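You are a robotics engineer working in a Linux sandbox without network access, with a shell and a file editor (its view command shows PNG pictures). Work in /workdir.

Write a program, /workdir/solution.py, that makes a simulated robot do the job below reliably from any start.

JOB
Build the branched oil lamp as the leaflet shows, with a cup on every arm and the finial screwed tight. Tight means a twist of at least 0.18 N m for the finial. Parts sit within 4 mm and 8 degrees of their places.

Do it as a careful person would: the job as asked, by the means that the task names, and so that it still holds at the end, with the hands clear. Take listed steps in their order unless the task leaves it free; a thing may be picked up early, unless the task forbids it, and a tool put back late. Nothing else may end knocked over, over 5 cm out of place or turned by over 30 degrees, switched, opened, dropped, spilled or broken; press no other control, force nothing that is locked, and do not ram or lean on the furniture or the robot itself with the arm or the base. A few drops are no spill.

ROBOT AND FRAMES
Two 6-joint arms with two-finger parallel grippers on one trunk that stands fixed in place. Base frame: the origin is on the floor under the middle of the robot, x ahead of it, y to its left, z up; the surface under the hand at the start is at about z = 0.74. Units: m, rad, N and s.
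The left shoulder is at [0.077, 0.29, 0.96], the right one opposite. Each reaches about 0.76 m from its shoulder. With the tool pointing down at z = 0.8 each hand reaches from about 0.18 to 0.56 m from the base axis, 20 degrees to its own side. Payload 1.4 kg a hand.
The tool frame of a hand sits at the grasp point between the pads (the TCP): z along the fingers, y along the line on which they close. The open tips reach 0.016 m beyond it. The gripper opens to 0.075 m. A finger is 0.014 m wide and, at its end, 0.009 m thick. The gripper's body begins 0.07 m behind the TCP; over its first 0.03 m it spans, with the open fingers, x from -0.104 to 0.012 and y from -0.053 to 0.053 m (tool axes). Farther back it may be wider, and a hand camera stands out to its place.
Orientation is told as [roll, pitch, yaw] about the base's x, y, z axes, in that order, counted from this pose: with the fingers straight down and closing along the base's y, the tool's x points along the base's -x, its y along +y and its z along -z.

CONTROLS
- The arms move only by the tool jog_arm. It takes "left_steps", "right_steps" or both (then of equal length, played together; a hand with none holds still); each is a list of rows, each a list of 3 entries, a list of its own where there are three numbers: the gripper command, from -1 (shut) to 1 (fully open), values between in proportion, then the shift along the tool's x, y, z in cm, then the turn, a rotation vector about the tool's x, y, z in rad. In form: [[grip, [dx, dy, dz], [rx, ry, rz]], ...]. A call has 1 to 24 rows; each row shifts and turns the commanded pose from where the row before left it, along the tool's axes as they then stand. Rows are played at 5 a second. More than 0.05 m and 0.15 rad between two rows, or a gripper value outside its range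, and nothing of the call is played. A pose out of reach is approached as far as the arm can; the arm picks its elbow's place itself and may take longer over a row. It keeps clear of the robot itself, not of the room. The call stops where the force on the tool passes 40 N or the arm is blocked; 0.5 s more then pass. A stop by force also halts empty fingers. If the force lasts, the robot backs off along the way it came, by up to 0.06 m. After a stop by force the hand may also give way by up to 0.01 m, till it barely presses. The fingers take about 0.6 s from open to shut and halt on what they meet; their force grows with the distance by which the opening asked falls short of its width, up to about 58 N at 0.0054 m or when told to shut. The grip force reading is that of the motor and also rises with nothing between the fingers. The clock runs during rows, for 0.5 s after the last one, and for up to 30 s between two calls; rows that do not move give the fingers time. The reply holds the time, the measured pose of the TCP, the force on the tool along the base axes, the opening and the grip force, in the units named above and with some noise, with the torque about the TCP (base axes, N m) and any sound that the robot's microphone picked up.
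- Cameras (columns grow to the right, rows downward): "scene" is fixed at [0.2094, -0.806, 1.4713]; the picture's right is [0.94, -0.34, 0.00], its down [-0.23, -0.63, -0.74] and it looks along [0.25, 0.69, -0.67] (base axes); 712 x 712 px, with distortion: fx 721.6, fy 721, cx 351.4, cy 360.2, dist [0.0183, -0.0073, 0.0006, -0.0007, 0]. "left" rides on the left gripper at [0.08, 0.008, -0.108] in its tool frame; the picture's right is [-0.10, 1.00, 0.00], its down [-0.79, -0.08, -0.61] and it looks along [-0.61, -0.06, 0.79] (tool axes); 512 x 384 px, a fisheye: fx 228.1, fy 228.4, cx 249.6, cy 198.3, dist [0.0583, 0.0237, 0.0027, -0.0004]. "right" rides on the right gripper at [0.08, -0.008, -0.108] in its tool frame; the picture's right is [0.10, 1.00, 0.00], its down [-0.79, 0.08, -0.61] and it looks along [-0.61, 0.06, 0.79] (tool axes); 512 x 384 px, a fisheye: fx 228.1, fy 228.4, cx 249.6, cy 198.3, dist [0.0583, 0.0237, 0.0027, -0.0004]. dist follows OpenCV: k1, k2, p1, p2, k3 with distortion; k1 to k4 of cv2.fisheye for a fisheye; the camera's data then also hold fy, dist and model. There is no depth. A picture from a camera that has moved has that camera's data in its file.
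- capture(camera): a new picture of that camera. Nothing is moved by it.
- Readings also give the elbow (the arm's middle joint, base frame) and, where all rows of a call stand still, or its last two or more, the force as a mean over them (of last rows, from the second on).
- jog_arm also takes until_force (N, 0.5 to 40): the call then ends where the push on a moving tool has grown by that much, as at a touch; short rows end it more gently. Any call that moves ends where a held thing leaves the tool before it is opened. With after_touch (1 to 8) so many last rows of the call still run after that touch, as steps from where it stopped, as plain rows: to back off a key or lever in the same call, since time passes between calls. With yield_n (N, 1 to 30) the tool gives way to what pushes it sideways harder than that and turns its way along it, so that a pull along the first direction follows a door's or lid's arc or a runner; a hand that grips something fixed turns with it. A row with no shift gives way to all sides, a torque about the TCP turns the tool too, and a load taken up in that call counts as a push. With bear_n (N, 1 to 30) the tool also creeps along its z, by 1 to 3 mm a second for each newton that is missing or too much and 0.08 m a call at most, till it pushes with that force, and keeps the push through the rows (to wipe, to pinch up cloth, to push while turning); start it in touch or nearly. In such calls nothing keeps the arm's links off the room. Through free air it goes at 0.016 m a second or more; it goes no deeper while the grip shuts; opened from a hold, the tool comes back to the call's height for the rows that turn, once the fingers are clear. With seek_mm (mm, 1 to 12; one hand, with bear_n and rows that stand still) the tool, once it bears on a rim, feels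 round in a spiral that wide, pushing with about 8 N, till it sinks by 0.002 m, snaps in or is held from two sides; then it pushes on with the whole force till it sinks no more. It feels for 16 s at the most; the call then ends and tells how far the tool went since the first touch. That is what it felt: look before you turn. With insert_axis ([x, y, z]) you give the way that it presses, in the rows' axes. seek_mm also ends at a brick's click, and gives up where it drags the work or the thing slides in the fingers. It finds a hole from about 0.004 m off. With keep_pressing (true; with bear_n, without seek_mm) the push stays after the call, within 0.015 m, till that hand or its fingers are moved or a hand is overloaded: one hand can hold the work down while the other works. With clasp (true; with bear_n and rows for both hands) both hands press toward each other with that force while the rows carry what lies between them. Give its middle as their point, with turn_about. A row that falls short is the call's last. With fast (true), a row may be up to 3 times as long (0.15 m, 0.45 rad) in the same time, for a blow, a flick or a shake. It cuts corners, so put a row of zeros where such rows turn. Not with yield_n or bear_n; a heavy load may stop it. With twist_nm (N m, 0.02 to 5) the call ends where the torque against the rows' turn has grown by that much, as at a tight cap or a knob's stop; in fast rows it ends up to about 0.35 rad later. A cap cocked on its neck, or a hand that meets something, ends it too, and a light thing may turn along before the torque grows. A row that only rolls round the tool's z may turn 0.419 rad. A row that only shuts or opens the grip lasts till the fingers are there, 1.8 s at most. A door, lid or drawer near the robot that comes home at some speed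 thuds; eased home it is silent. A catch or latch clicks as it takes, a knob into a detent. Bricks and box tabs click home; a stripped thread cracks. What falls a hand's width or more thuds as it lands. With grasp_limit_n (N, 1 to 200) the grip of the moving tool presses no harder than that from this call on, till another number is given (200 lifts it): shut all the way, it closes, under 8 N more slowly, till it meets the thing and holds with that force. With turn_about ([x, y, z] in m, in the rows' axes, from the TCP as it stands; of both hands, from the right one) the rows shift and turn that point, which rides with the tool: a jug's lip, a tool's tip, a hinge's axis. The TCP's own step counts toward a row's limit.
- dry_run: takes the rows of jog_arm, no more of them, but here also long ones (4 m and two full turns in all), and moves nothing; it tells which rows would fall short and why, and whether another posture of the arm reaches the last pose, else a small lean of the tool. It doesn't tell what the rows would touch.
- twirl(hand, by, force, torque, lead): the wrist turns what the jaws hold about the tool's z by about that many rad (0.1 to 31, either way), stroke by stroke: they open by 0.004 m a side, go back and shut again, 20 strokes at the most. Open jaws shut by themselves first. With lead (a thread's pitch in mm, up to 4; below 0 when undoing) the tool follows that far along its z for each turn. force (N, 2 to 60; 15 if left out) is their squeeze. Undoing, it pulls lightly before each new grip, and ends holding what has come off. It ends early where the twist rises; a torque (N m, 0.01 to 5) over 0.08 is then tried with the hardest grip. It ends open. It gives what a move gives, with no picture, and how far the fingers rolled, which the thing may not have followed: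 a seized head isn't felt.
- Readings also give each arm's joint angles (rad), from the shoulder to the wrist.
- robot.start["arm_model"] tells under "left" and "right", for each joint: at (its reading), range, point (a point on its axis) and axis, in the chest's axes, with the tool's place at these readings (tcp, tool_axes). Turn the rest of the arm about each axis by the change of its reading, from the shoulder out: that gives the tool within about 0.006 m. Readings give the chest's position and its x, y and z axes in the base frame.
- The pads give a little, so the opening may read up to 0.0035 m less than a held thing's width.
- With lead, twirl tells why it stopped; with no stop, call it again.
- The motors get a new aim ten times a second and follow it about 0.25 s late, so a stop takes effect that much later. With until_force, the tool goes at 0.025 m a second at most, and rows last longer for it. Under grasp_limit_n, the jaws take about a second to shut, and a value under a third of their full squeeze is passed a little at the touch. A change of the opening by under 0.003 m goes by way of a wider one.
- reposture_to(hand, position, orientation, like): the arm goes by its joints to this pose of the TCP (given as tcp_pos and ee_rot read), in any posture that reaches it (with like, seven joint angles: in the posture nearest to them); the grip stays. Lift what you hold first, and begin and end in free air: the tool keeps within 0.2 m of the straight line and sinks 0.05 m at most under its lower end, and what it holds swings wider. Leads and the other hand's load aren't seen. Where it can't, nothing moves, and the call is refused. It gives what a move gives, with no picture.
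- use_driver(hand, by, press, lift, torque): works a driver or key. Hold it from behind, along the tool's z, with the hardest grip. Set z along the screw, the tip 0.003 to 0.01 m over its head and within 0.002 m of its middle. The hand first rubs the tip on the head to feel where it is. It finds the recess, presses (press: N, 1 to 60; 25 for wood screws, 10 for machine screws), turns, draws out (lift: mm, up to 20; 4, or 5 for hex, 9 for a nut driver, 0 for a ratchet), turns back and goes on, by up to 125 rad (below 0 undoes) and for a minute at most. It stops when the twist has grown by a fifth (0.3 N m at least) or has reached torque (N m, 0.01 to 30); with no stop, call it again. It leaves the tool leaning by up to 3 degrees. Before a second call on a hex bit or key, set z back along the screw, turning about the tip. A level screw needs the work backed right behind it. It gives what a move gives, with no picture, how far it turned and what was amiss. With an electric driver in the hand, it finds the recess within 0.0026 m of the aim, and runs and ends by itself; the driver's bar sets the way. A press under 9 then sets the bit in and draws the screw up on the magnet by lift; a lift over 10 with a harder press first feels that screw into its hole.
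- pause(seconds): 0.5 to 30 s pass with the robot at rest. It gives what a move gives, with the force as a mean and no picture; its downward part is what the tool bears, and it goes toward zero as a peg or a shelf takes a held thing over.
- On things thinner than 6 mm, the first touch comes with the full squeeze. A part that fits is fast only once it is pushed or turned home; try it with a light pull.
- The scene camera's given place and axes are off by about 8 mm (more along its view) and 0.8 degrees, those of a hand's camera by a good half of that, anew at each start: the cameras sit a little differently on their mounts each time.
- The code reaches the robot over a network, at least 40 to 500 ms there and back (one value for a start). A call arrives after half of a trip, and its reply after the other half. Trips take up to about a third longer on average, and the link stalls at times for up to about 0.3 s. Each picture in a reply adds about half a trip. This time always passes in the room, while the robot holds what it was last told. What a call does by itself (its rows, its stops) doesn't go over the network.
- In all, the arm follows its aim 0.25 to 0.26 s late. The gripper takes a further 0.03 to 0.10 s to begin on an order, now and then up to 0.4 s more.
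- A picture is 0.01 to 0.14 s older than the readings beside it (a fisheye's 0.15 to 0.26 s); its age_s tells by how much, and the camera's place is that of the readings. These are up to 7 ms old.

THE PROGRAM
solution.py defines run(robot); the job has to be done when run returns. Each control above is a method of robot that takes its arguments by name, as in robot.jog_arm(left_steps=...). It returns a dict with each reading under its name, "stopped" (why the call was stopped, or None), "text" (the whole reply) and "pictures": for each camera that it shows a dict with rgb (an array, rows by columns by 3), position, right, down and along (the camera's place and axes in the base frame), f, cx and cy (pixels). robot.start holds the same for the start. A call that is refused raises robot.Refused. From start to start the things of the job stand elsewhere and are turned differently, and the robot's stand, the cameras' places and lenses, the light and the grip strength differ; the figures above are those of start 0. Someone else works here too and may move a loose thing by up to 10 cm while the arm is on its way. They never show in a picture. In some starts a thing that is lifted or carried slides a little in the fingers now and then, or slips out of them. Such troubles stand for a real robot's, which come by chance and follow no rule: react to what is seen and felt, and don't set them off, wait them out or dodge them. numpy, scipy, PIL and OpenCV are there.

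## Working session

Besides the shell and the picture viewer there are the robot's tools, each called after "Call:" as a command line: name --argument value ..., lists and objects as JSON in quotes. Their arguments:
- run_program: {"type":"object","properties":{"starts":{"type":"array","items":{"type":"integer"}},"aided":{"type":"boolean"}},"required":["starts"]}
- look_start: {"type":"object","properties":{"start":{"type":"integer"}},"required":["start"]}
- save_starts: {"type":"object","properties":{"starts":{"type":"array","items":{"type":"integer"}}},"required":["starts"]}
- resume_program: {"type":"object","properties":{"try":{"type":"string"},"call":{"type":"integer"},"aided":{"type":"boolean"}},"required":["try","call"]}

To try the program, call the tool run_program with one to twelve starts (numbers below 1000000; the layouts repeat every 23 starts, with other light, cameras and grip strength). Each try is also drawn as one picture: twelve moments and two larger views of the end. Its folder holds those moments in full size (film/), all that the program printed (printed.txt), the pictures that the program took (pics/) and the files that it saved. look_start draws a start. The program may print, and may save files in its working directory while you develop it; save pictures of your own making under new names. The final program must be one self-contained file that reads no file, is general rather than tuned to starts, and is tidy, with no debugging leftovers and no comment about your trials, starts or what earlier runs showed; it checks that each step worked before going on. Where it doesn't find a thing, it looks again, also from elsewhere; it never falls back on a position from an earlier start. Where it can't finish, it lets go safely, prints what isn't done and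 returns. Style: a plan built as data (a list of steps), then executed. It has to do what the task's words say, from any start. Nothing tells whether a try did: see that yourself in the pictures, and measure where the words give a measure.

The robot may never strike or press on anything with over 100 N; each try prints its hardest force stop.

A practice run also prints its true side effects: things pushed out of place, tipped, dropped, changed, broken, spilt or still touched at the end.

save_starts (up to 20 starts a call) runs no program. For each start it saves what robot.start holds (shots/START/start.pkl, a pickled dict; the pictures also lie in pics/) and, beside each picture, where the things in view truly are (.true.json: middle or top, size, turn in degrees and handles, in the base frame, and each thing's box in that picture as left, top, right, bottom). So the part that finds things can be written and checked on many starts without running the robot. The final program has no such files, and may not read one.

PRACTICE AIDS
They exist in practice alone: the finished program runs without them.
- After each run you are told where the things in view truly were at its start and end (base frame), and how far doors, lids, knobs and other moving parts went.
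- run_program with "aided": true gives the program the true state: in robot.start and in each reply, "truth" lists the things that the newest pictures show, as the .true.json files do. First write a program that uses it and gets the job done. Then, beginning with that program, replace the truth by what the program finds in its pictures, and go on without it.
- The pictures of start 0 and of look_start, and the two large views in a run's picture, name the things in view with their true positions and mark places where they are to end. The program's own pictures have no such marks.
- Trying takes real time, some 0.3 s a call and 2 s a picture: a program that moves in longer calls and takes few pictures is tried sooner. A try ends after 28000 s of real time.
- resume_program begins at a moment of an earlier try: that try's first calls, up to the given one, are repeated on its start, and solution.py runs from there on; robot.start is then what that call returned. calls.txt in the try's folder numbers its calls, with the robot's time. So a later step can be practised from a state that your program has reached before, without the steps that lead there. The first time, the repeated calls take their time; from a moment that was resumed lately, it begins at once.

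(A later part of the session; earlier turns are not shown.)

```bash
cd /workdir; cat src/bench.py src/grasp.py src/parts.py
```

```text
# ---------------------------------------------------------------- what is known of the table

UNSEEN = np.vstack([box((250, 650), (-300, 200), (950, 958), 0.02).skin, box((200, 700), 1600, (810, 815), 0.03).skin,
                    box((0, 400), 1600, (0, 5), 0.03).placed(pose(spin(1, -1.08), (0.64, 0, 0.76))).skin])
ASTRAY = turned([(0, 0), (110, 0), (110, 225), (0, 225)], 0.015).skin       # where a lamp that was moved may have its rod
SPOTS = np.array([(x, y, TABLE) for x in (0.36, 0.6) for y in (-0.45, -0.15, 0.15, 0.45)])


class Bench:
    """The hands, the things on the table, and what stands in the way."""
    LOW, HIGH = np.array([0.12, -0.8, TABLE - 0.0325]), np.array([0.8, 0.8, TABLE + 0.07])

    def __init__(self, robot):
        self.hands = [Hand(robot, side) for side in SIDES]
        self.hands[0].other, self.hands[1].other = self.hands[::-1]
        self.eyes, self.things, self.rng = Eyes(robot, self.hands), [], np.random.default_rng(0)
        self.fixed, self.last_seen, self.astray = Obstacles((UNSEEN, 0), (TRUNK, 0)), [], np.zeros((0, 3))
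        self.lamp, self.yaw_known, self.tight = None, False, False

    def loose(self, kind=None):
        """The parts that are not on the lamp."""
        return [thing for thing in self.things if thing not in self.lamp.family and kind in (None, thing.kind)]

    def mounted(self, kind):
        return [thing for thing in self.lamp.family if thing.kind == kind] if self.lamp else []

    def held(self):
        return [hand.load for hand in self.hands if hand.load]

    def nearest_hands(self, point):
        return sorted(self.hands, key=lambda hand: np.linalg.norm(shoulder(hand.side) - point))

    def missing(self):
        return {kind: count - sum(thing.kind == kind for thing in self.things) for kind, count in COUNTS.items()}

    def solids(self, without=()):
        return [thing.solid for thing in self.things if thing not in without]

    def obstacles(self, without=()):
        return self.fixed + Obstacles((skin_of(self.solids(without)), 0), (self.astray, 0))

    def around(self, hand, narrowly=False):
        """All that a hand has to keep clear of; the other arm gets a wider berth, unless there is no room for it."""
        return self.obstacles(hand.guests) + Obstacles((skin_of(hand.other.solids()), 0.002 if narrowly else 0.015))

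    def go(self, hand, tool):
        """Brings a hand to a pose through free air; the other hand makes way if it has to, unless it holds a part out."""
        q = hand.linkage.joints(tool)[0]
        crowded = Obstacles((skin_of(hand.other.solids()), 0), table=False).room(hand.solids(q[None]))[0] < 0.025
        if crowded and not hand.other.load or not hand.travel(q, self.around(hand), True):
            if not hand.other.load:
                self.park(hand.other)
            if not hand.travel(q, self.around(hand, narrowly=True), True):
                raise Trouble(f'the {hand.side} hand finds no way')

    def park(self, hand):
        if np.abs(hand.q - PARKED).max() > 0.1 and not hand.travel(PARKED, self.around(hand)):
            hand.travel(PARKED, self.around(hand, narrowly=True))

    def watch(self, hand, target, liking, distance=0.13, radius=0.03, avoid=Obstacles()):
        """A picture of a point from a direction that is liked; none if the hand finds no place for it."""
        obstacles = self.around(hand) + avoid
        solids = self.solids() * (radius < 0.1) + hand.other.solids(seen=True) + self.clutter.screens
        blockers = [(shape, at) for shape, at in solids if shape.depth(apply(inv(at), target)) > 0.012]
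        for q, _ in zip(self.eyes.viewpoint(hand, target, obstacles, blockers, distance, liking, radius), range(3)):
            if hand.travel(q, obstacles):
                return [self.eyes.look(hand)]
        return []

    def look_round(self, target, bearings, rise, distance, radius):
        """Pictures of a point by the nearer hand, from several bearings about its own."""
        hand = self.nearest_hands(target)[0]
        toward, views = unit((shoulder(hand.side) - target) * (1, 1, 0)), []
        self.park(hand.other)
        for bearing in bearings:
            liked = unit(spin(2, bearing) @ toward + rise * EZ)
            views += self.watch(hand, target, lambda directions: 6 * directions @ liked, distance, radius)
        return views

    def survey(self):
        """Looks all over the table, and finds the parts."""
        views = []
        for hand in self.hands:
            self.park(hand.other)
            views += [self.eyes.capture(hand) for q in SURVEY if hand.travel(q, self.around(hand))]
        self.park(self.hands[-1])
        views = self.eyes.chart(views)
        self.clutter = Clutter(views, self.hands[0].linkage.base(self.hands[0].linkage.numbers))
        self.search(views, self.LOW, self.HIGH)

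    def search(self, views, low, high):
        """Finds missing parts in a box of space."""
        for thing in Search(views, self.solids(), self.clutter).run(low, high, self.missing()):
            self.clutter.erase(*thing.solid)
            thing.lay(thing.at)
            if thing.kind == 'foot':
                if self.lamp is None:
                    self.lamp = thing
                    Thing('rod', thing.at).put(thing, thing.at, spread(0.2, 0.1))
                self.lamp.lay(pose(self.lamp.at[:3, :3], np.r_[thing.at[:2, 3], TABLE]))
                self.things, self.yaw_known = self.things + self.lamp.family, bool(self.mounted('cross hub'))
                self.align_lamp()
            else:
                self.things.append(thing)
                self.adopt(thing)
        self.clutter.update()
        self.fixed = Obstacles((self.clutter.points, 0.001), (apply(self.clutter.base, TRUNK), 0))
        if not any(self.missing().values()):
            self.astray = np.zeros((0, 3))

    def adopt(self, thing):
        """Counts a part that is found on its seat as mounted; so too one well down the rod, and the finial on its top."""
        highest = 0.012 if thing.kind == 'finial' else max(lead(thing.kind) - 0.035, 0.005)
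        seats = free_seats(self, thing.kind)
        for host, seat in sorted(seats, key=lambda entry: gap(entry[0].place @ entry[1], thing.at)[1]):
            x, y, z = thing.middle - apply(host.place @ seat, thing.shape.middle)
            if np.hypot(x, y) < 0.008 and -0.01 < z < highest:
                self.tight, thing.seat = False, seat
                return thing.put(host, host.place @ seat, looseness(thing.kind))
        return None

    def find_missing(self):
        """Looks for missing parts where they were last seen, and then all over the table."""
        near = self.last_seen or [SPOTS.mean(0)]
        for spot in self.last_seen + sorted(SPOTS, key=lambda spot: np.linalg.norm(spot - near, axis=1).min()):
            if any(self.missing().values()):
                views = self.look_round(spot, (-1.3, -0.5, 0.0, 0.5, 1.3), 1.2, 0.22, 0.1)
                reach = np.array([0.19, 0.19, 1.0])
                self.search(views, np.maximum(spot - reach, self.LOW), np.minimum(spot + reach, self.HIGH))
                if self.lamp in self.things and np.linalg.norm(self.lamp.at[:3, 3] - spot) < 0.15:
                    self.search(views, self.lamp.at[:3, 3] - (0.15, 0.15, 0), self.lamp.at[:3, 3] + (0.15, 0.15, 0.28))
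        self.last_seen = []

    def lose(self, thing):
        """Gives up the belief of where a thing is, but keeps clear of that place. The lamp is found again as a whole."""
        self.last_seen.append(np.r_[thing.middle[:2], TABLE])
        if thing not in self.held():
            self.astray = np.vstack([self.astray, skin_of([member.solid for member in thing.family])]
                                    + [apply(thing.at, ASTRAY)] * (thing is self.lamp))
        self.things = [other for other in self.things if other not in thing.family]
        thing.put(None, thing.place, thing.doubt)

    def align_lamp(self):
        """Looks at the lamp from two sides to learn just where it stands, and how its hubs are turned."""
        foot, family, tries = self.lamp, self.lamp.family, []
        views = self.look_round(apply(foot.at, 0.11 * EZ), (-0.7, 0.7), 0.7, 0.19, 0.1)
        start = [thing.at for thing in family]
        for yaw in np.radians(np.arange(0, 360, 10) if self.mounted('cross hub') else [0]):
            foot.at = start[0] @ pose(spin(2, yaw))
            seen = self.refit(family[:2] + [thing for thing in family if thing.kind.endswith(('hub', 'arm'))], views, True)
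            tries.append((borne_out(sum(seen.values(), [])), [thing.at for thing in family]))
            for thing, at in zip(family, start):
                thing.at = at
        for thing, at in zip(family, max(tries, key=lambda entry: entry[0])[1]):
            thing.at = at

    def refit(self, things, views, sweep=False, focus=None):
        """Fits things to new pictures, most of all about a point of focus; gives each thing's sightings."""
        seen = {}
        for thing in things:
            for link, _ in thing.chain:
                link.information = getattr(link, 'doubt', link.information)
            others = self.solids([thing]) + self.clutter.screens
            near = None if focus is None else apply(inv(thing.place), focus)
            seen[thing] = [Sighting(view, thing.shape, [(view, True)] + thing.chain,
                                    in_the_way(others, view, thing.middle, thing.shape.radius), thing.kind != 'rod', near)
                           for view in views]
        fit(sum(seen.values(), []), SWEPT if sweep else SWEPT[2:], sweep)
        for hand in self.hands:
            if hand.view in views and np.abs(hand.view.q - hand.q).max() < 0.01:
                hand.trust(hand.view)
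        return seen

    def confirm(self, thing, views):
        """Fits a thing to new pictures, from more first guesses if it has shifted; tells how surely it is there."""
        start, tries = thing.at, []
        doubt = np.linalg.cholesky(np.linalg.inv(thing.doubt))
        for attempt in range(36):
            thing.at = start @ twist(doubt @ self.rng.normal(0, 1.8 if attempt > 1 else 0, 6))
            sightings = sightings_of(thing, views, self.solids([thing]) + self.clutter.screens, fixed=True)
            thing.information = thing.doubt
            fit(sightings, SWEPT if attempt % 2 else WIDE, attempt % 2)
            tries.append((borne_out(sightings) + 0.1 * (attempt == 0), thing.at, [s.chain[0][0].at for s in sightings]))
            if max(entry[0] for entry in tries) > (0.75 if attempt < 10 else 0.5):
                break
        share, thing.at, cameras = max(tries, key=lambda entry: entry[0])
        before = [view.at for view in views]
        if share > 0.2:
            for view, at in zip(views, cameras):
                if view is not thing.chain[0][0]:
                    view.at = at
            sightings = self.refit([thing], views)[thing]
            if borne_out(sightings) > 0.4 or likeness(sightings) > 0.35:
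                return borne_out(sightings) + likeness(sightings) / 2
        thing.at = start
        for view, at in zip(views, before):
            view.at = at
        return 0.0

    def brass_at(self, thing, views):
        """From one where the pictures show brass all over a thing's place, to minus one; and at how many points."""
        points, seen = apply(thing.place, thing.shape.probes[0]), []
        screens = self.clutter.screens + [self.clutter.top] + [other.solid for other in self.things if other.kind == 'rod']
        for view in views:
            shown = view.sample(view.clear, points) > 0.9
            for shape, at in screens:
                shown &= ~shape.hides(apply(inv(at), points), apply(inv(at), view.at[:3, 3]))
            seen.extend(view.sample(widened(view.evidence, 2), points[shown]))
        return sum(seen) / (len(seen) + 5), len(seen)

    def gone(self, view):
        """The things on the table that a picture should show, and does not."""
        eye = view.at[:3, 3]
        near = [thing for thing in self.things if thing.host is None and np.linalg.norm(thing.middle - eye) < 0.35]
        return [thing for thing in near for brass, count in [self.brass_at(thing, [view])] if count > 40 and brass < -0.3]


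# ---------------------------------------------------------------- ways to hold the parts

def pinch(centre, axis, width, about=None, firm=True):
    """A line (mm) along which the fingers can close on a part, and an axis about which that line may be turned.

    A firm pinch holds the part well enough to mount it."""
    return np.array(centre) / 1000, unit(axis), width / 1000, about, firm


def arm_pinches(reach):
    pinches, bends = [pinch((0, 0, z), EY, 11.2) for z in (9, 10, 11, 12)], np.insert(arm_bends(reach), 1, 0, 1)
    for a, b in zip(bends[:3], bends[1:]):
        for s in (0.35, 0.5, 0.65):
            pinches.append(pinch(a + s * (b - a), EY, 6.9, unit(b - a), False))
    ends = [((0, 0, -0.3), EZ, 30.8), ((0, 0, -11), EX, 7),
            ((reach, 0, 23.6), EX, 18.8, EZ), ((reach / 2 - 1, 0, 12), EX, reach + 9)]
    return pinches + [pinch(*end, firm=False) for end in ends if end[2] < 65] * 2


PINCHES = {
    'foot': [pinch((0, 0, z), axis, 9) for z in (50, 65, 80, 110, 165, 185) for axis in (EX, EY)],
    'dish': [pinch((0, 0, 16), EY, 24, EZ)],
    'short baluster': [pinch((0, 0, 15), EY, 35.8, EZ), pinch((0, 0, 15), EZ, 30, firm=False)],
    'tall baluster': [pinch((0, 0, 30), EY, 26.8, EZ), pinch((0, 0, 58), EY, 24.8, EZ),
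                      pinch((0, 0, 30), EZ, 60, firm=False)],
    'cross hub': [pinch((0, 0, 10), axis, 58.2) for axis in (EX, EY)] * 2
    + [pinch(21 * side, EZ, 18, firm=False) for side in (EX, EY, -EX, -EY)],
    'straight hub': [pinch((0, 0, 10), EY, 22.2), pinch((0, 0, 10), EX, 58.2)] * 2
    + [pinch((x, 0, 9), EY, 22.2, firm=False) for x in (-19, 19)],
    'long arm': arm_pinches(85),
    'short arm': arm_pinches(48.6),
    'cup': [pinch((0, 0, 24), EY, 40.6, EZ)] * 3 + [pinch((0, 0, 1), EY, 19, EZ, False)],
    'bowl': [pinch((0, 0, 33), EY, 53, EZ)] * 3 + [pinch((0, 0, 2), EY, 24.6, EZ, False)],
    'finial': [pinch((0, 0, 7), EY, 26.8, EZ)],
}


class Grasps:
    """A stack of tool poses on a part, in the part's axes.

    Each has the part's width there, how wide the fingers come, how far beyond the TCP they pinch, a cost, whether it is
    firm, and the pose in which the fingers come: a lying arm may be met askew, for they turn it as they close."""

    def __init__(self, tools, width, opening, depth, cost, firm, start=None):
        self.tools, self.width, self.opening, self.depth, self.cost, self.firm = tools, width, opening, depth, cost, firm
        self.start = tools if start is None else start

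    def __len__(self):
        return len(self.width)

    def __getitem__(self, index):
        return Grasps(*(np.asarray(column)[index] for column in vars(self).values()))

    def repeated(self, count):
        return self[None][np.zeros(count, int)]

    @property
    def pinch(self):
        """The point of the part between the pads."""
        return self.tools[..., :3, 3] + self.tools[..., :3, 2] * np.asarray(self.depth)[..., None]

    def pivoted(self, angle):
        """The grasps after the tool has turned about the line along which the fingers close."""
        R = self.tools[..., :3, :3] @ spin(1, angle)
        tools = pose(R, self.pinch - R[..., 2] * np.asarray(self.depth)[..., None])
        return Grasps(tools, self.width, self.opening, self.depth, self.cost, self.firm)

    @classmethod
    def drawn(cls, kind, rng, firm, place=None, count=40000):
        """Grasps at random on the firm pinches of a part, or on all; given its place, such as clear the table."""
        pinches, columns = [p for p in PINCHES[kind] if p[4] or not firm], []
        n, up = count // len(pinches), EZ if place is None else place[2, :3]
        for centre, axis, width, about, _ in pinches:
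            y = np.outer(rng.choice((-1, 1), 5 * n), axis)
            if about is not None:
                y = Rotation.from_rotvec(np.outer(rng.uniform(0, 2 * np.pi, 5 * n), about)).apply(y)
            y = y[np.argsort(np.abs(y @ up) + 0.05 * rng.random(5 * n))[:n]]
            z = unit(np.cross(y, rng.normal(size=(n, 3)) + 1.2 * np.cross(y, up)))
            if kind == 'finial' and firm:           # from above, with a lean that keeps the wrist off its stops
                z = unit(np.cross(y, EZ) * rng.uniform(0.15, 0.35, (n, 1)) - EZ)
            depth = rng.uniform(0.011, 0.013, n) if kind == 'finial' and firm else rng.uniform(-0.004, 0.012, n)
            x, spare = np.cross(y, z), rng.choice((0.006, 0.01, 0.016), n)
            aside = np.clip(rng.normal(0.003 * (x @ up), 0.002), -0.004, 0.004) * (not firm)
            skew = rng.uniform(-0.75, 0.75, n) * rng.integers(0, 2, n) * (width < 0.008 and about is not None)
            opening = np.minimum(width + spare + 0.025 * np.abs(skew), Hand.OPEN)
            if place is not None:
                above = apply(place, centre)[2] - TABLE + aside * (x @ up) - 0.007 * np.abs(x @ up)
                above -= (opening / 2 + 0.009) * np.abs(y @ up) + rng.uniform(0.0007, 0.003, n)
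                depth = np.maximum(depth, 0.016 - above / np.maximum(-z @ up, 1e-3))
            cost = 5000 * (depth - 0.002) ** 2 + 20000 * aside ** 2 + 0.003 / spare + 2 * np.abs(skew)
            cost += 0.6 * firm * np.arccos(np.clip(-z[:, 2], -1, 1)) ** 2
            if kind in HUBS and about is EZ:        # an arm's thin disc is easily missed, most of all from its flat side
                cost += 2 * (1 - np.abs(y @ axis)) + 500 * np.maximum(depth - 0.013 + 0.006 * np.abs(z[:, 2]), 0)
            tools = pose(np.stack([x, y, z], -1), aside[:, None] * x - depth[:, None] * z)
            start = pose(Rotation.from_rotvec(np.outer(skew, up)).as_matrix(), centre) @ tools
            columns.append((moved(tools, centre), np.full(n, width), opening, depth, cost, np.full(n, firm), start))
        grasps = cls(*map(np.concatenate, zip(*columns)))
        return grasps[grasps.depth < 0.0135]

    def as_held(self, hand):
        """This grasp, as it has turned out in the hand."""
        return Grasps(hand.grasp, self.width, self.opening, apply(inv(hand.grasp), self.pinch)[2], 0.0, self.firm)


def drawn_back(tool, distance):
    return tool @ shift(z=-distance)


# ---------------------------------------------------------------- the parts (mm; each stands on its origin)

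SOCKET = 21.0


def arm_bends(reach):
    return np.array([(0, 6.7), (0.326 * reach, 17.3), (0.62 * reach, 7), (reach - 5.5, 7), (reach - 1.6, 8.6),
                     (reach, 12.5), (reach, 21.5)])


def lamp_arm(reach):
    """An arm; its origin is where the block sits on the hub, and x points to the cup."""
    bends, shape = arm_bends(reach), box(7, 7, (-15.7, 0)) + box(11.2, 11.2, (0, 15.1))
    for a, b in zip(bends, bends[1:]):
        shape += tube(a, b, 3.45)
    seat = turned([(0, 21), (5, 21), (9.4, 22.7), (9.4, 24.5), (2.8, 24.5), (2.8, 32), (0, 32)])
    return (shape + seat.placed(shift(x=reach / 1000))).tidied()


def hub(lobes):
    turns = [pose(spin(2, 2 * np.pi * k / lobes)) for k in range(lobes)]
    lobe = [(26.2, -11.1), (28.2, -10.3), (29.1, -8.2), (29.1, 8.2), (28.2, 10.3), (26.2, 11.1), (11.1, 11.1)]
    corners = np.vstack([lobe[:7 if lobes == 4 else 6] @ T[:2, :2].T for T in turns])
    body = sum((box(58, 22, (0, 18)).placed(T) for T in turns[:lobes // 2]), Shape()).tidied()
    holes = sum((square_hole(SOCKET, 7.7, 18).placed(T) for T in turns), square_hole(0, 8.9, 18))
    return Shape(body.solids, body.skin, prism_edges(corners, 0, 17.7)) + holes


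def rod(side=8.0, taper=195.6, neck=201.8, top=217.6):
    square = np.array([(-1, -1), (1, -1), (1, 1), (-1, 1)]) / 2
    cone = np.vstack([np.c_[square * side, [taper] * 4], np.c_[square * 5.8, [neck] * 4]]) / 1000
    thread = turned([(0, neck), (3.7, neck), (3.7, top - 1.2), (2.7, top), (0, top)])
    return (box(side, side, (23, taper)) + convex(cone) + thread).tidied()


SHAPES = {
    'foot': turned([(0, 0), (73, 0), (73, 7.5), (45, 15), (14, 24), (0, 24)], 0.006),
    'rod': rod(),
    'dish': turned([(0, 0), (47, 0), (58, 6.5), (61.5, 11), (60, 11), (47, 3), (12, 3), (12, 22), (6, 22), (6, 18)], 0.005),
    'short baluster': turned([(0, 0), (12, 0), (12.4, 3.3), (16.7, 9), (17.9, 15), (17, 20), (11.9, 27), (12.3, 30),
                              (6.1, 30), (6.1, 26)]),
    'tall baluster': turned([(0, 0), (12.4, 0), (12.4, 2.7), (9.4, 9), (9.2, 17.5), (13.2, 26), (13.4, 33.3), (9.4, 41.8),
                             (9.2, 51.3), (12.2, 56.4), (12.5, 60), (6.1, 60), (6.1, 56)]),
    'cross hub': hub(4),
    'straight hub': hub(2),
    'long arm': lamp_arm(85),
    'short arm': lamp_arm(48.6),
    'cup': turned([(0, 0), (9.5, 0), (9.2, 1.8), (7.2, 4.5), (7.6, 8.9), (15.4, 12.3), (19.4, 18.2), (20.5, 26.5),
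                   (19.6, 27.8), (18, 22), (8, 13), (0, 12)]),
    'bowl': turned([(0, 0), (12.3, 0), (12.3, 2.3), (9.3, 8), (9.7, 15.7), (22.1, 23), (25.8, 28.1), (26.6, 36.8),
                    (25.4, 36.8), (20, 26), (9.5, 24), (9.5, 36.6), (6.2, 36.6), (6.2, 33)]),
    'finial': turned([(0, 0), (10.5, 0), (12.9, 2.4), (13.2, 11.8), (7.8, 16.3), (7.7, 18), (10.5, 23.5), (6.9, 32.9),
                      (1.5, 43), (0, 43)]),
}
WEIGHTS = {'foot': 18, 'rod': 1, 'dish': 3, 'short baluster': 1.6, 'tall baluster': 1.4, 'cross hub': 2.6,
           'straight hub': 1.6, 'long arm': 0.65, 'short arm': 0.5, 'cup': 0.65, 'bowl': 1.3, 'finial': 1.2}      # N
COUNTS = {kind: {'long arm': 4, 'short arm': 2, 'cup': 6}.get(kind, 1) for kind in SHAPES if kind != 'rod'}
```

```bash
cd /workdir; cat src/job.py src/hand.py
```

```text
# ---------------------------------------------------------------- the steps of the job

def cheapest(plans):
    return min(plans, key=lambda plan: plan[0], default=None)


def next_move(bench, thing, grace):
    """The next move of a part on a way to its seat, by one hand or by both: a skill and its arguments, or None."""
    hands = [thing.host] if thing.host else bench.nearest_hands(thing.middle)
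    direct = cheapest(plan for hand in hands for plan in plan_direct(bench, hand, thing, grace))
    if direct:
        way = direct[1]
        return (seat, way) if thing.host else (pick, way.hand, thing, way.grasps)
    for giver in hands * bool(thing.kind in HUBS or thing.place[2, 2] < 0.9 or thing.host):
        passing = plan_pass(bench, giver, thing, grace)
        if passing:
            return (hand_over, giver, *passing[1:]) if thing.host else (pick, giver, thing, passing[0])
    return None


def leads_on(bench, thing, place):
    """Whether a part would have a way to its seat if it lay at this place."""
    now = thing.host, thing.place, thing.doubt
    thing.put(None, place, thing.doubt)
    move = next_move(bench, thing, 0.0)
    thing.put(*now)
    return move is not None


def choose_staging(bench, thing, zones, grace, due):
    """A hand, grasp, place and lean to put a part down with. For one that is due, dead ends are added to the zones."""
    plans = []
    for _ in range(8):
        best = cheapest((cost, hand, *plan) for hand in ([thing.host] if thing.host else bench.hands)
                        for cost, *plan in plan_stagings(bench, hand, thing, zones, grace))
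        if not best:
            break
        place = lain(thing, *best[3:])
        if not due or leads_on(bench, thing, place):
            return best[1:]
        plans.append(best[1:])
        zones.append((apply(place, thing.shape.middle),) * 2 + (-0.01,))
    return plans[0] if plans else None


def stage(bench, thing, zones=(), grace=0.0, due=False):
    """Puts a part in a free and handy place, outside the lamp's room and these zones; tells whether there was a way."""
    narrow = lamp_zones(bench) + list(zones)
    if thing.host is None:
        plan = choose_staging(bench, thing, narrow, grace, due)
        if not plan:
            return False
        pick(bench, plan[0], thing, plan[1])
    plan = choose_staging(bench, thing, narrow, 0.0, due) or choose_staging(bench, thing, lamp_zones(bench), 0.0, False)
    if not plan:
        raise Trouble(f'there is no room to put the {thing.kind} down')
    put_down(bench, thing.host, *plan[2:])
    return True


def clear_one(bench, zones, but=None):
    """Takes one part out of some zones, the deepest that can be taken; tells whether there was one."""
    depths = {thing: leeway(zones, skin_of([thing.solid])).min() for thing in bench.loose() if thing is not but}
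    return any(stage(bench, thing, zones) for thing in sorted(depths, key=depths.get) if depths[thing] < 0)


def find_parts(bench):
    """Finds all parts. One that does not sit surely in the fingers is put down, to be found anew."""
    if bench.eyes.map is None:
        bench.survey()
    bench.find_missing()
    if bench.missing()['foot']:
        raise Trouble('the foot is not to be seen')
    for thing in bench.held():
        if not thing.host.sure:
            stage(bench, thing)


def place_foot(bench):
    """Clears the workplace and the way there, and slides the foot to it. Once parts are on it, less will do."""
    for attempt in range(5):
        distance, turn = (0.05, 0.28) if bench.mounted('dish') or attempt > 2 else (0.02, 0.2)
        place = bench.lamp.at
        if bench.yaw_known and np.linalg.norm(place[:3, 3] - workplace(bench)) < distance and askew(place) < turn:
            return
        for thing in bench.held():
            stage(bench, thing)
        for _ in range(16):
            if not clear_one(bench, lamp_zones(bench)):
                break
        best = cheapest((cost, hand, grasp, end) for hand in bench.hands for cost, grasp, end in plan_slides(bench, hand))
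        if best:
            slide(bench, *best[1:])
    if not bench.mounted('cross hub'):
        raise Trouble('the foot has not come to its place')


def make_way(bench, things, kind):
    """Moves something so that one of these parts may get to its seat; tells whether anything could be moved."""
    if bench.held():
        return stage(bench, things[0], due=things[0].kind == kind)
    return (clear_one(bench, lamp_zones(bench))
            or any(stage(bench, thing, [(thing.middle, thing.middle, 0.0)], grace, True)
                   for grace in (0.0, 0.002, 0.004) for thing in things)
            or any(clear_one(bench, [approach_zone(thing)], thing) for thing in things))


def mount(bench, kind, count):
    """Brings the number of parts of a kind on the lamp up to this count. With each detour it gets less choosy."""
    detours = 0
    for _ in range(14):
        if len(bench.mounted(kind)) >= count:
            return
        things = bench.held() or sorted(bench.loose(kind), key=lambda part: np.linalg.norm(part.middle - bench.lamp.middle))
        graces = (0.0, 0.002) if bench.held() else [np.clip(0.0007 * (detours - 1), 0, 0.002)]
        moves = (next_move(bench, thing, grace) for grace in graces for thing in things if thing.kind == kind)
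        skill, *arguments = next(filter(None, moves), [None])
        if skill:
            skill(bench, *arguments)
        elif make_way(bench, things, kind):
            detours += 1
        else:
            raise Trouble(f'no {kind} can be taken')
    raise Trouble(f'the {kind} does not get to its seat')


def tighten_finial(bench):
    """Takes hold of the finial once more, unless it is known to be tight."""
    finial = bench.mounted('finial')[0]
    if not bench.tight:
        grasps = Grasps.drawn('finial', bench.rng, True)
        best = cheapest(plan for hand in bench.hands for plan in plan_mounts(bench, hand, finial, grasps, 0.001))
        if best:
            way = best[1]
            finial.at = pose(way.seats[:3, :3], finial.at[:3, 3])
            reach_for(bench, way.hand, finial, way.grasps)
            take_hold(way.hand, finial, way.grasps)
            if screw(bench, way):
                release(bench, way)
    if not bench.tight:
        raise Trouble('the finial is not tight')


def inspect(bench):
    """Makes sure that all cups are still on their arms, and takes the hands away."""
    views = bench.look_round(apply(bench.lamp.at, 0.16 * EZ), (-0.9, 0.0, 0.9), 0.6, 0.22, 0.12)
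    for cup in bench.mounted('cup'):
        check_seat(bench, cup, views, 0.003)
    for hand in bench.hands:
        bench.park(hand)


LEAFLET = [('dish', 1), ('short baluster', 1), ('cross hub', 1), ('long arm', 4), ('cup', 4), ('tall baluster', 1),
           ('straight hub', 1), ('short arm', 2), ('cup', 2), ('bowl', 1), ('finial', 1)]
ORDER = [kind for kind, count in LEAFLET for _ in range(count)]
PLAN = ([('find the parts', find_parts, ()), ('place the foot', place_foot, ())]
        + [(f'mount {kind} {ORDER[:k + 1].count(kind)} of {COUNTS[kind]}', mount, (kind, ORDER[:k + 1].count(kind)))
           for k, kind in enumerate(ORDER)]
        + [('tighten the finial', tighten_finial, ()), ('inspect the lamp', inspect, ())])
SETBACKS = 6                        # how often one step may go wrong


def leave(bench):
    """Puts down what the hands hold, and takes them away."""
    for hand in bench.hands:
        try:
            if hand.load:
                stage(bench, hand.load)
            bench.park(hand)
        except (Trouble, hand.robot.Refused) as trouble:
            print(f'leaving: {trouble}')


def carry_out(bench, plan):
    """Carries out the steps in order. After a setback it begins again: a step that is already done costs nothing."""
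    setbacks, done = [0] * len(plan), 0
    while done < len(plan):
        name, step, arguments = plan[done]
        try:
            step(bench, *arguments)
            done += 1
        except (Trouble, bench.eyes.robot.Refused) as trouble:
            print(f'{name}: {trouble}')
            if isinstance(trouble, Slip):
                bench.lose(trouble.thing)
            setbacks[done] += 1
            if setbacks[done] == SETBACKS:
                leave(bench)
                return [name for name, _, _ in plan[done:]]
            if setbacks[done] % 2 == 0:
                for hand in bench.hands:
                    hand.sure = False
            done = 0
    return []


def run(robot):
    undone = carry_out(Bench(robot), PLAN)
    print('Not done: ' + ', '.join(undone) if undone else 'The lamp is built.')


# ---------------------------------------------------------------- moving a hand

class Trouble(Exception):
    """A step did not work out."""


class Slip(Trouble):
    """A part has slipped out of the fingers."""

    def __init__(self, thing):
        super().__init__(f'the {thing.kind} slipped out of the fingers')
        self.thing = thing


class Hand:
    """One arm with its gripper and camera: its readings, its command, and its ways of moving."""
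    OPEN = 0.075
    LEVER = np.array([0.4, 0.45, 0.35, 0.28, 0.2, 0.12])      # how far the hand moves for a turn of each joint
    FRICTION = np.radians([0.14, 0.45, -0.35, 0.32, 0.14, -0.17])     # how far each joint may stick off its aim
    STIFFNESS = np.array([80, 80, 80, 10, 10, 10])                    # N m per rad
    SHAKE = np.r_[np.linspace(2, 0.4, 14) * (-1) ** np.arange(14), 0]     # a dying shake brings the joints to their aims

    def __init__(self, robot, side):
        self.robot, self.side, self.linkage = robot, side, Linkage(side)
        self.offset, self.opening, self.guests, self.hold, self.other = np.eye(4), self.OPEN, [], None, None
        self.lens, self.view, self.rng = Lens(robot.start['pictures'][side]), None, np.random.default_rng(0)
        self.sure, self.reply, self.contact, self.bias = True, robot.start, np.zeros(3), np.zeros(6)
        self.note(robot.start)
        self.command = self.reading

    def note(self, reply):
        turn = Rotation.from_euler('xyz', reply[self.side + '_ee_rot']).as_matrix()
        self.reading = pose(turn @ DOWN, reply[self.side + '_tcp_pos'])
        self.q, self.width = inverse(self.side, self.reading)[0], reply[self.side + '_width']
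        self.force = np.array(reply.get(self.side + '_mean force', reply[self.side + '_contact_force']), float)
        self.torque = np.array(reply[self.side + '_torque'], float)

    def call(self, control, **arguments):
        self.reply = getattr(self.robot, control)(**arguments)
        self.note(self.reply)
        self.other.note(self.reply)

    @property
    def tool(self):
        """Where the tool truly is."""
        return self.offset @ self.linkage.tool(self.q)

    def joints(self, tool):
        return self.linkage.joints(inv(self.offset) @ tool)

    def rough_joints(self, tool):
        """Joint angles without the small bends, and their room: quick for many poses."""
        q, room = inverse(self.side, inv(self.linkage.base(self.linkage.numbers)) @ tool)
        q = q - self.linkage.numbers[:6]
        return q, np.minimum(room, np.minimum(q - Q_LOW, Q_HIGH - q).min(-1))

    def solids(self, q=None, width=None, seen=False):
        """The solids of the gripper, and then those of the limbs."""
        frames = [self.offset @ f for f in self.linkage.frames(self.q if q is None else q)]
        return (gripper(self.side, frames[5], self.width if width is None else width, seen)
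                + [(shape, frames[k]) for k, shape in LIMBS])

    @property
    def place(self):
        """Where the camera truly is."""
        return self.tool @ self.linkage.mount

    @property
    def chain(self):
        return [(self.view, False)]

    def trust(self, view):
        """Corrects the hand's place by that of its newest picture."""
        self.offset = view.at @ inv(self.linkage.tool(view.q) @ self.linkage.mount)

    @property
    def load(self):
        return self.guests[0] if self.guests else None

    @property
    def weight(self):
        return sum(WEIGHTS[thing.kind] for load in self.guests for thing in load.family)

    @property
    def grasp(self):
        """The tool's pose on what it holds."""
        return inv(self.linkage.mount @ self.load.at)

    def bulk(self, q=None, width=None):
        """The solids of the arm and of what it holds."""
        solids, back = self.solids(q, width), inv(self.tool)
        return solids + [(thing.shape, solids[0][1] @ back @ thing.place) for load in self.guests for thing in load.family]

    def room(self, obstacles, q, enough=Obstacles.AMPLE, least=-0.004):
        return np.minimum(obstacles.room(self.bulk(q), enough, least), self.off_trunk(q, self.width, enough, least))

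    def off_trunk(self, q, width, enough, least):
        """How much nearer to the trunk the robot would let the gripper come."""
        return KEEP_OUT.room(gripper(self.side, forward(self.side, q), width), enough, least)

    def play(self, aims, rest=0, **options):
        """Plays commanded poses as rows; tells why they were cut short, if they were."""
        aims = list(aims) + [aims[-1] if len(aims) else self.command] * rest
        grip = float(np.clip(2 * self.opening / self.OPEN - 1, -1, 1))
        for first in range(0, len(aims), 24):
            batch = [self.command] + aims[first:first + 24]
            moves = [untwist(inv(a) @ b) for a, b in zip(batch, batch[1:])]
            rows = [[grip, (100 * m[:3]).tolist(), m[3:].tolist()] for m in moves]
            self.call('jog_arm', **{self.side + '_steps': rows}, **options)
            stop = self.reply['stopped'] or ('out of reach' in self.reply['text'] and 'out of reach')
            self.command = self.reading if stop else batch[-1]
            if stop and self.load and 'left the tool' in stop:
                raise Slip(self.load)
            if stop:
                return stop
        return None

    def braced(self, q):
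        """What to ask of the soft joints, so that they come to these angles under the load and the contact that is meant."""
        rates = (forward(self.side, q + 1e-6 * np.eye(6)) - forward(self.side, q))[:, :3, 3] / 1e-6
        q = q + self.bias - rates @ (self.contact - self.weight * EZ) / self.STIFFNESS
        return np.clip(q, Q_LOW + (0.01, 0.01, 0.35, 0.01, 0.01, 0.01), Q_HIGH - 0.01)

    def aims(self, corners):
        """Commanded poses along straight lines between joint angles, in steps that a row allows."""
        aims, last, corners = [], self.command, [self.braced(q) for q in corners]
        for a, b in zip([inverse(self.side, self.command)[0]] + list(corners), corners):
            n = 1
            while True:
                leg = forward(self.side, a + np.linspace(0, 1, n + 1)[1:, None] * (b - a))
                worst = max(max(d / 0.04, t / 0.14) for d, t in map(gap, [last] + list(leg), leg))
                if worst <= 1:
                    break
                n = max(n + 1, int(n * worst))
            aims, last = aims + list(leg), leg[-1]
        return aims

    def route(self, goal, obstacles, margin=0.012):
        """Joint angles, one after the other, that lead freely to the goal; None if there are none."""
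        rng, ends = self.rng, np.array([self.q, goal])
        tools, slack = forward(self.side, ends), np.minimum(self.room(obstacles, ends) - 0.002, margin)
        away = [moved(T, d) for T in tools for d in (0.05 * EZ, 0.12 * EZ, 0.2 * EZ, -0.05 * T[:3, 2], -0.12 * T[:3, 2])]
        lifted, reach = inverse(self.side, np.array(away))
        drawn = ends[rng.integers(0, 2, 90)] + rng.normal(0, 0.3, (90, 6)) * (1, 0.6, 0.6, 1, 1, 1) - (0, 0.2, 0.2, 0, 0, 0)
        nodes = np.clip(np.vstack([lifted[reach > -0.4], drawn]), Q_LOW + 0.15, Q_HIGH - 0.15)
        nodes[:, 2] = np.maximum(nodes[:, 2], 0.6)
        nodes = np.vstack([ends, nodes])
        cost = np.linalg.norm((nodes[:, None] - nodes) * self.LEVER, axis=-1) + 0.03
        checked = set()
        for attempt in range(150):
            if attempt == 1:
                cramped = 2 + np.nonzero(self.room(obstacles, nodes[2:], margin) < margin)[0]
                cost[cramped], cost[:, cramped] = 0, 0
            before, path = dijkstra(cost, indices=0, return_predecessors=True)[1], [1]
            while path[0] > 0:
                path.insert(0, before[path[0]])
            if path[0] < 0:
                return None
            for a, b in zip(path, path[1:]):
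                if (a, b) not in checked:
                    s = steps(cost[a, b], 0.012)
                    q = nodes[a] + s[:, None] * (nodes[b] - nodes[a])
                    need = (slack + 0.2 * np.linalg.norm((q[:, None] - ends) * self.LEVER, axis=-1) - 0.003).min(1)
                    if (self.room(obstacles, q, margin) < np.minimum(need, margin)).any():
                        cost[a, b] = cost[b, a] = 0
                        break
                    checked.add((a, b))
            else:
                return nodes[path[1:]]
        return None

    def follow(self, tools, shake=False, **options):
        """Leads the tool along true poses, making up for the joints' friction."""
        path, room = self.joints(np.array(tools))
        if room.min() < -0.25:
            return 'out of reach'
        corners, way = [], np.zeros(6)
        for last, q in zip([self.q] + list(path), path):
            way = np.clip(way + (q - last) / 0.002, -1, 1)
            corners.append(q + np.abs(self.FRICTION) * way)
        if shake:
            corners[-1:] = path[-1] + np.outer(self.SHAKE, self.FRICTION)
        return self.play(self.aims(corners), 1, **options)

    def glide(self, tool, pace=0.015, **options):
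        """Moves the tool straight to a true pose."""
        start = self.tool
        distance, angle = gap(start, tool)
        n = max(pieces(distance, pace), pieces(angle, 0.1))
        return self.follow([between(start, tool, s) for s in np.arange(1, n + 1) / n], **options)

    def settle(self, tool, within=0.0012):
        """Glides through free air to a pose, and corrects till the readings agree."""
        bias, pushed = self.bias, np.zeros(3)
        for _ in range(4):
            stop = self.glide(tool, shake=True)
            (distance, angle), short = gap(self.tool, tool), (tool - self.tool)[:3, 3]
            if stop or distance > 0.015 or short @ pushed > 0.0067 ** 2:
                self.bias = bias
                raise Trouble(f'the {self.side} hand was held up')
            gain = np.clip(distance / 0.005, 0.45, 0.85)
            self.bias, pushed = self.bias + gain * (self.joints(tool)[0] - self.q), pushed + gain * short
            if distance < within and angle < 10 * within:
                break

    def travel(self, goal, obstacles, shake=False):
        """Goes through free air to these joint angles; tells whether it got there. If stopped, it backs off."""
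        self.offset, self.bias, self.contact = np.eye(4), np.zeros(6), np.zeros(3)
        for _ in range(3):
            route = self.route(goal, obstacles)
            if route is None:
                continue
            way = np.sign(goal - np.vstack([self.q, route])[-2])
            end = goal + np.outer(self.SHAKE, self.FRICTION) if shake else [goal + 0.8 * way * np.abs(self.FRICTION)]
            trail = [self.command] + self.aims([q for q in route for _ in range(2)] + list(end))
            if not self.play(trail[1:], 1):
                if shake and not self.load:
                    self.command = between(self.command, self.reading, 0.3)
                return True
            came = np.argmin([np.dot(gap(self.reading, aim), (1, 0.2)) for aim in trail])
            self.play(self.aims(inverse(self.side, np.array(trail[:max(came, 1)][:-4:-1]))[0]), 1)
        return False

    def grip(self, opening, **options):
        self.opening = min(opening, self.OPEN)
        return self.play([], 2, **options)
```

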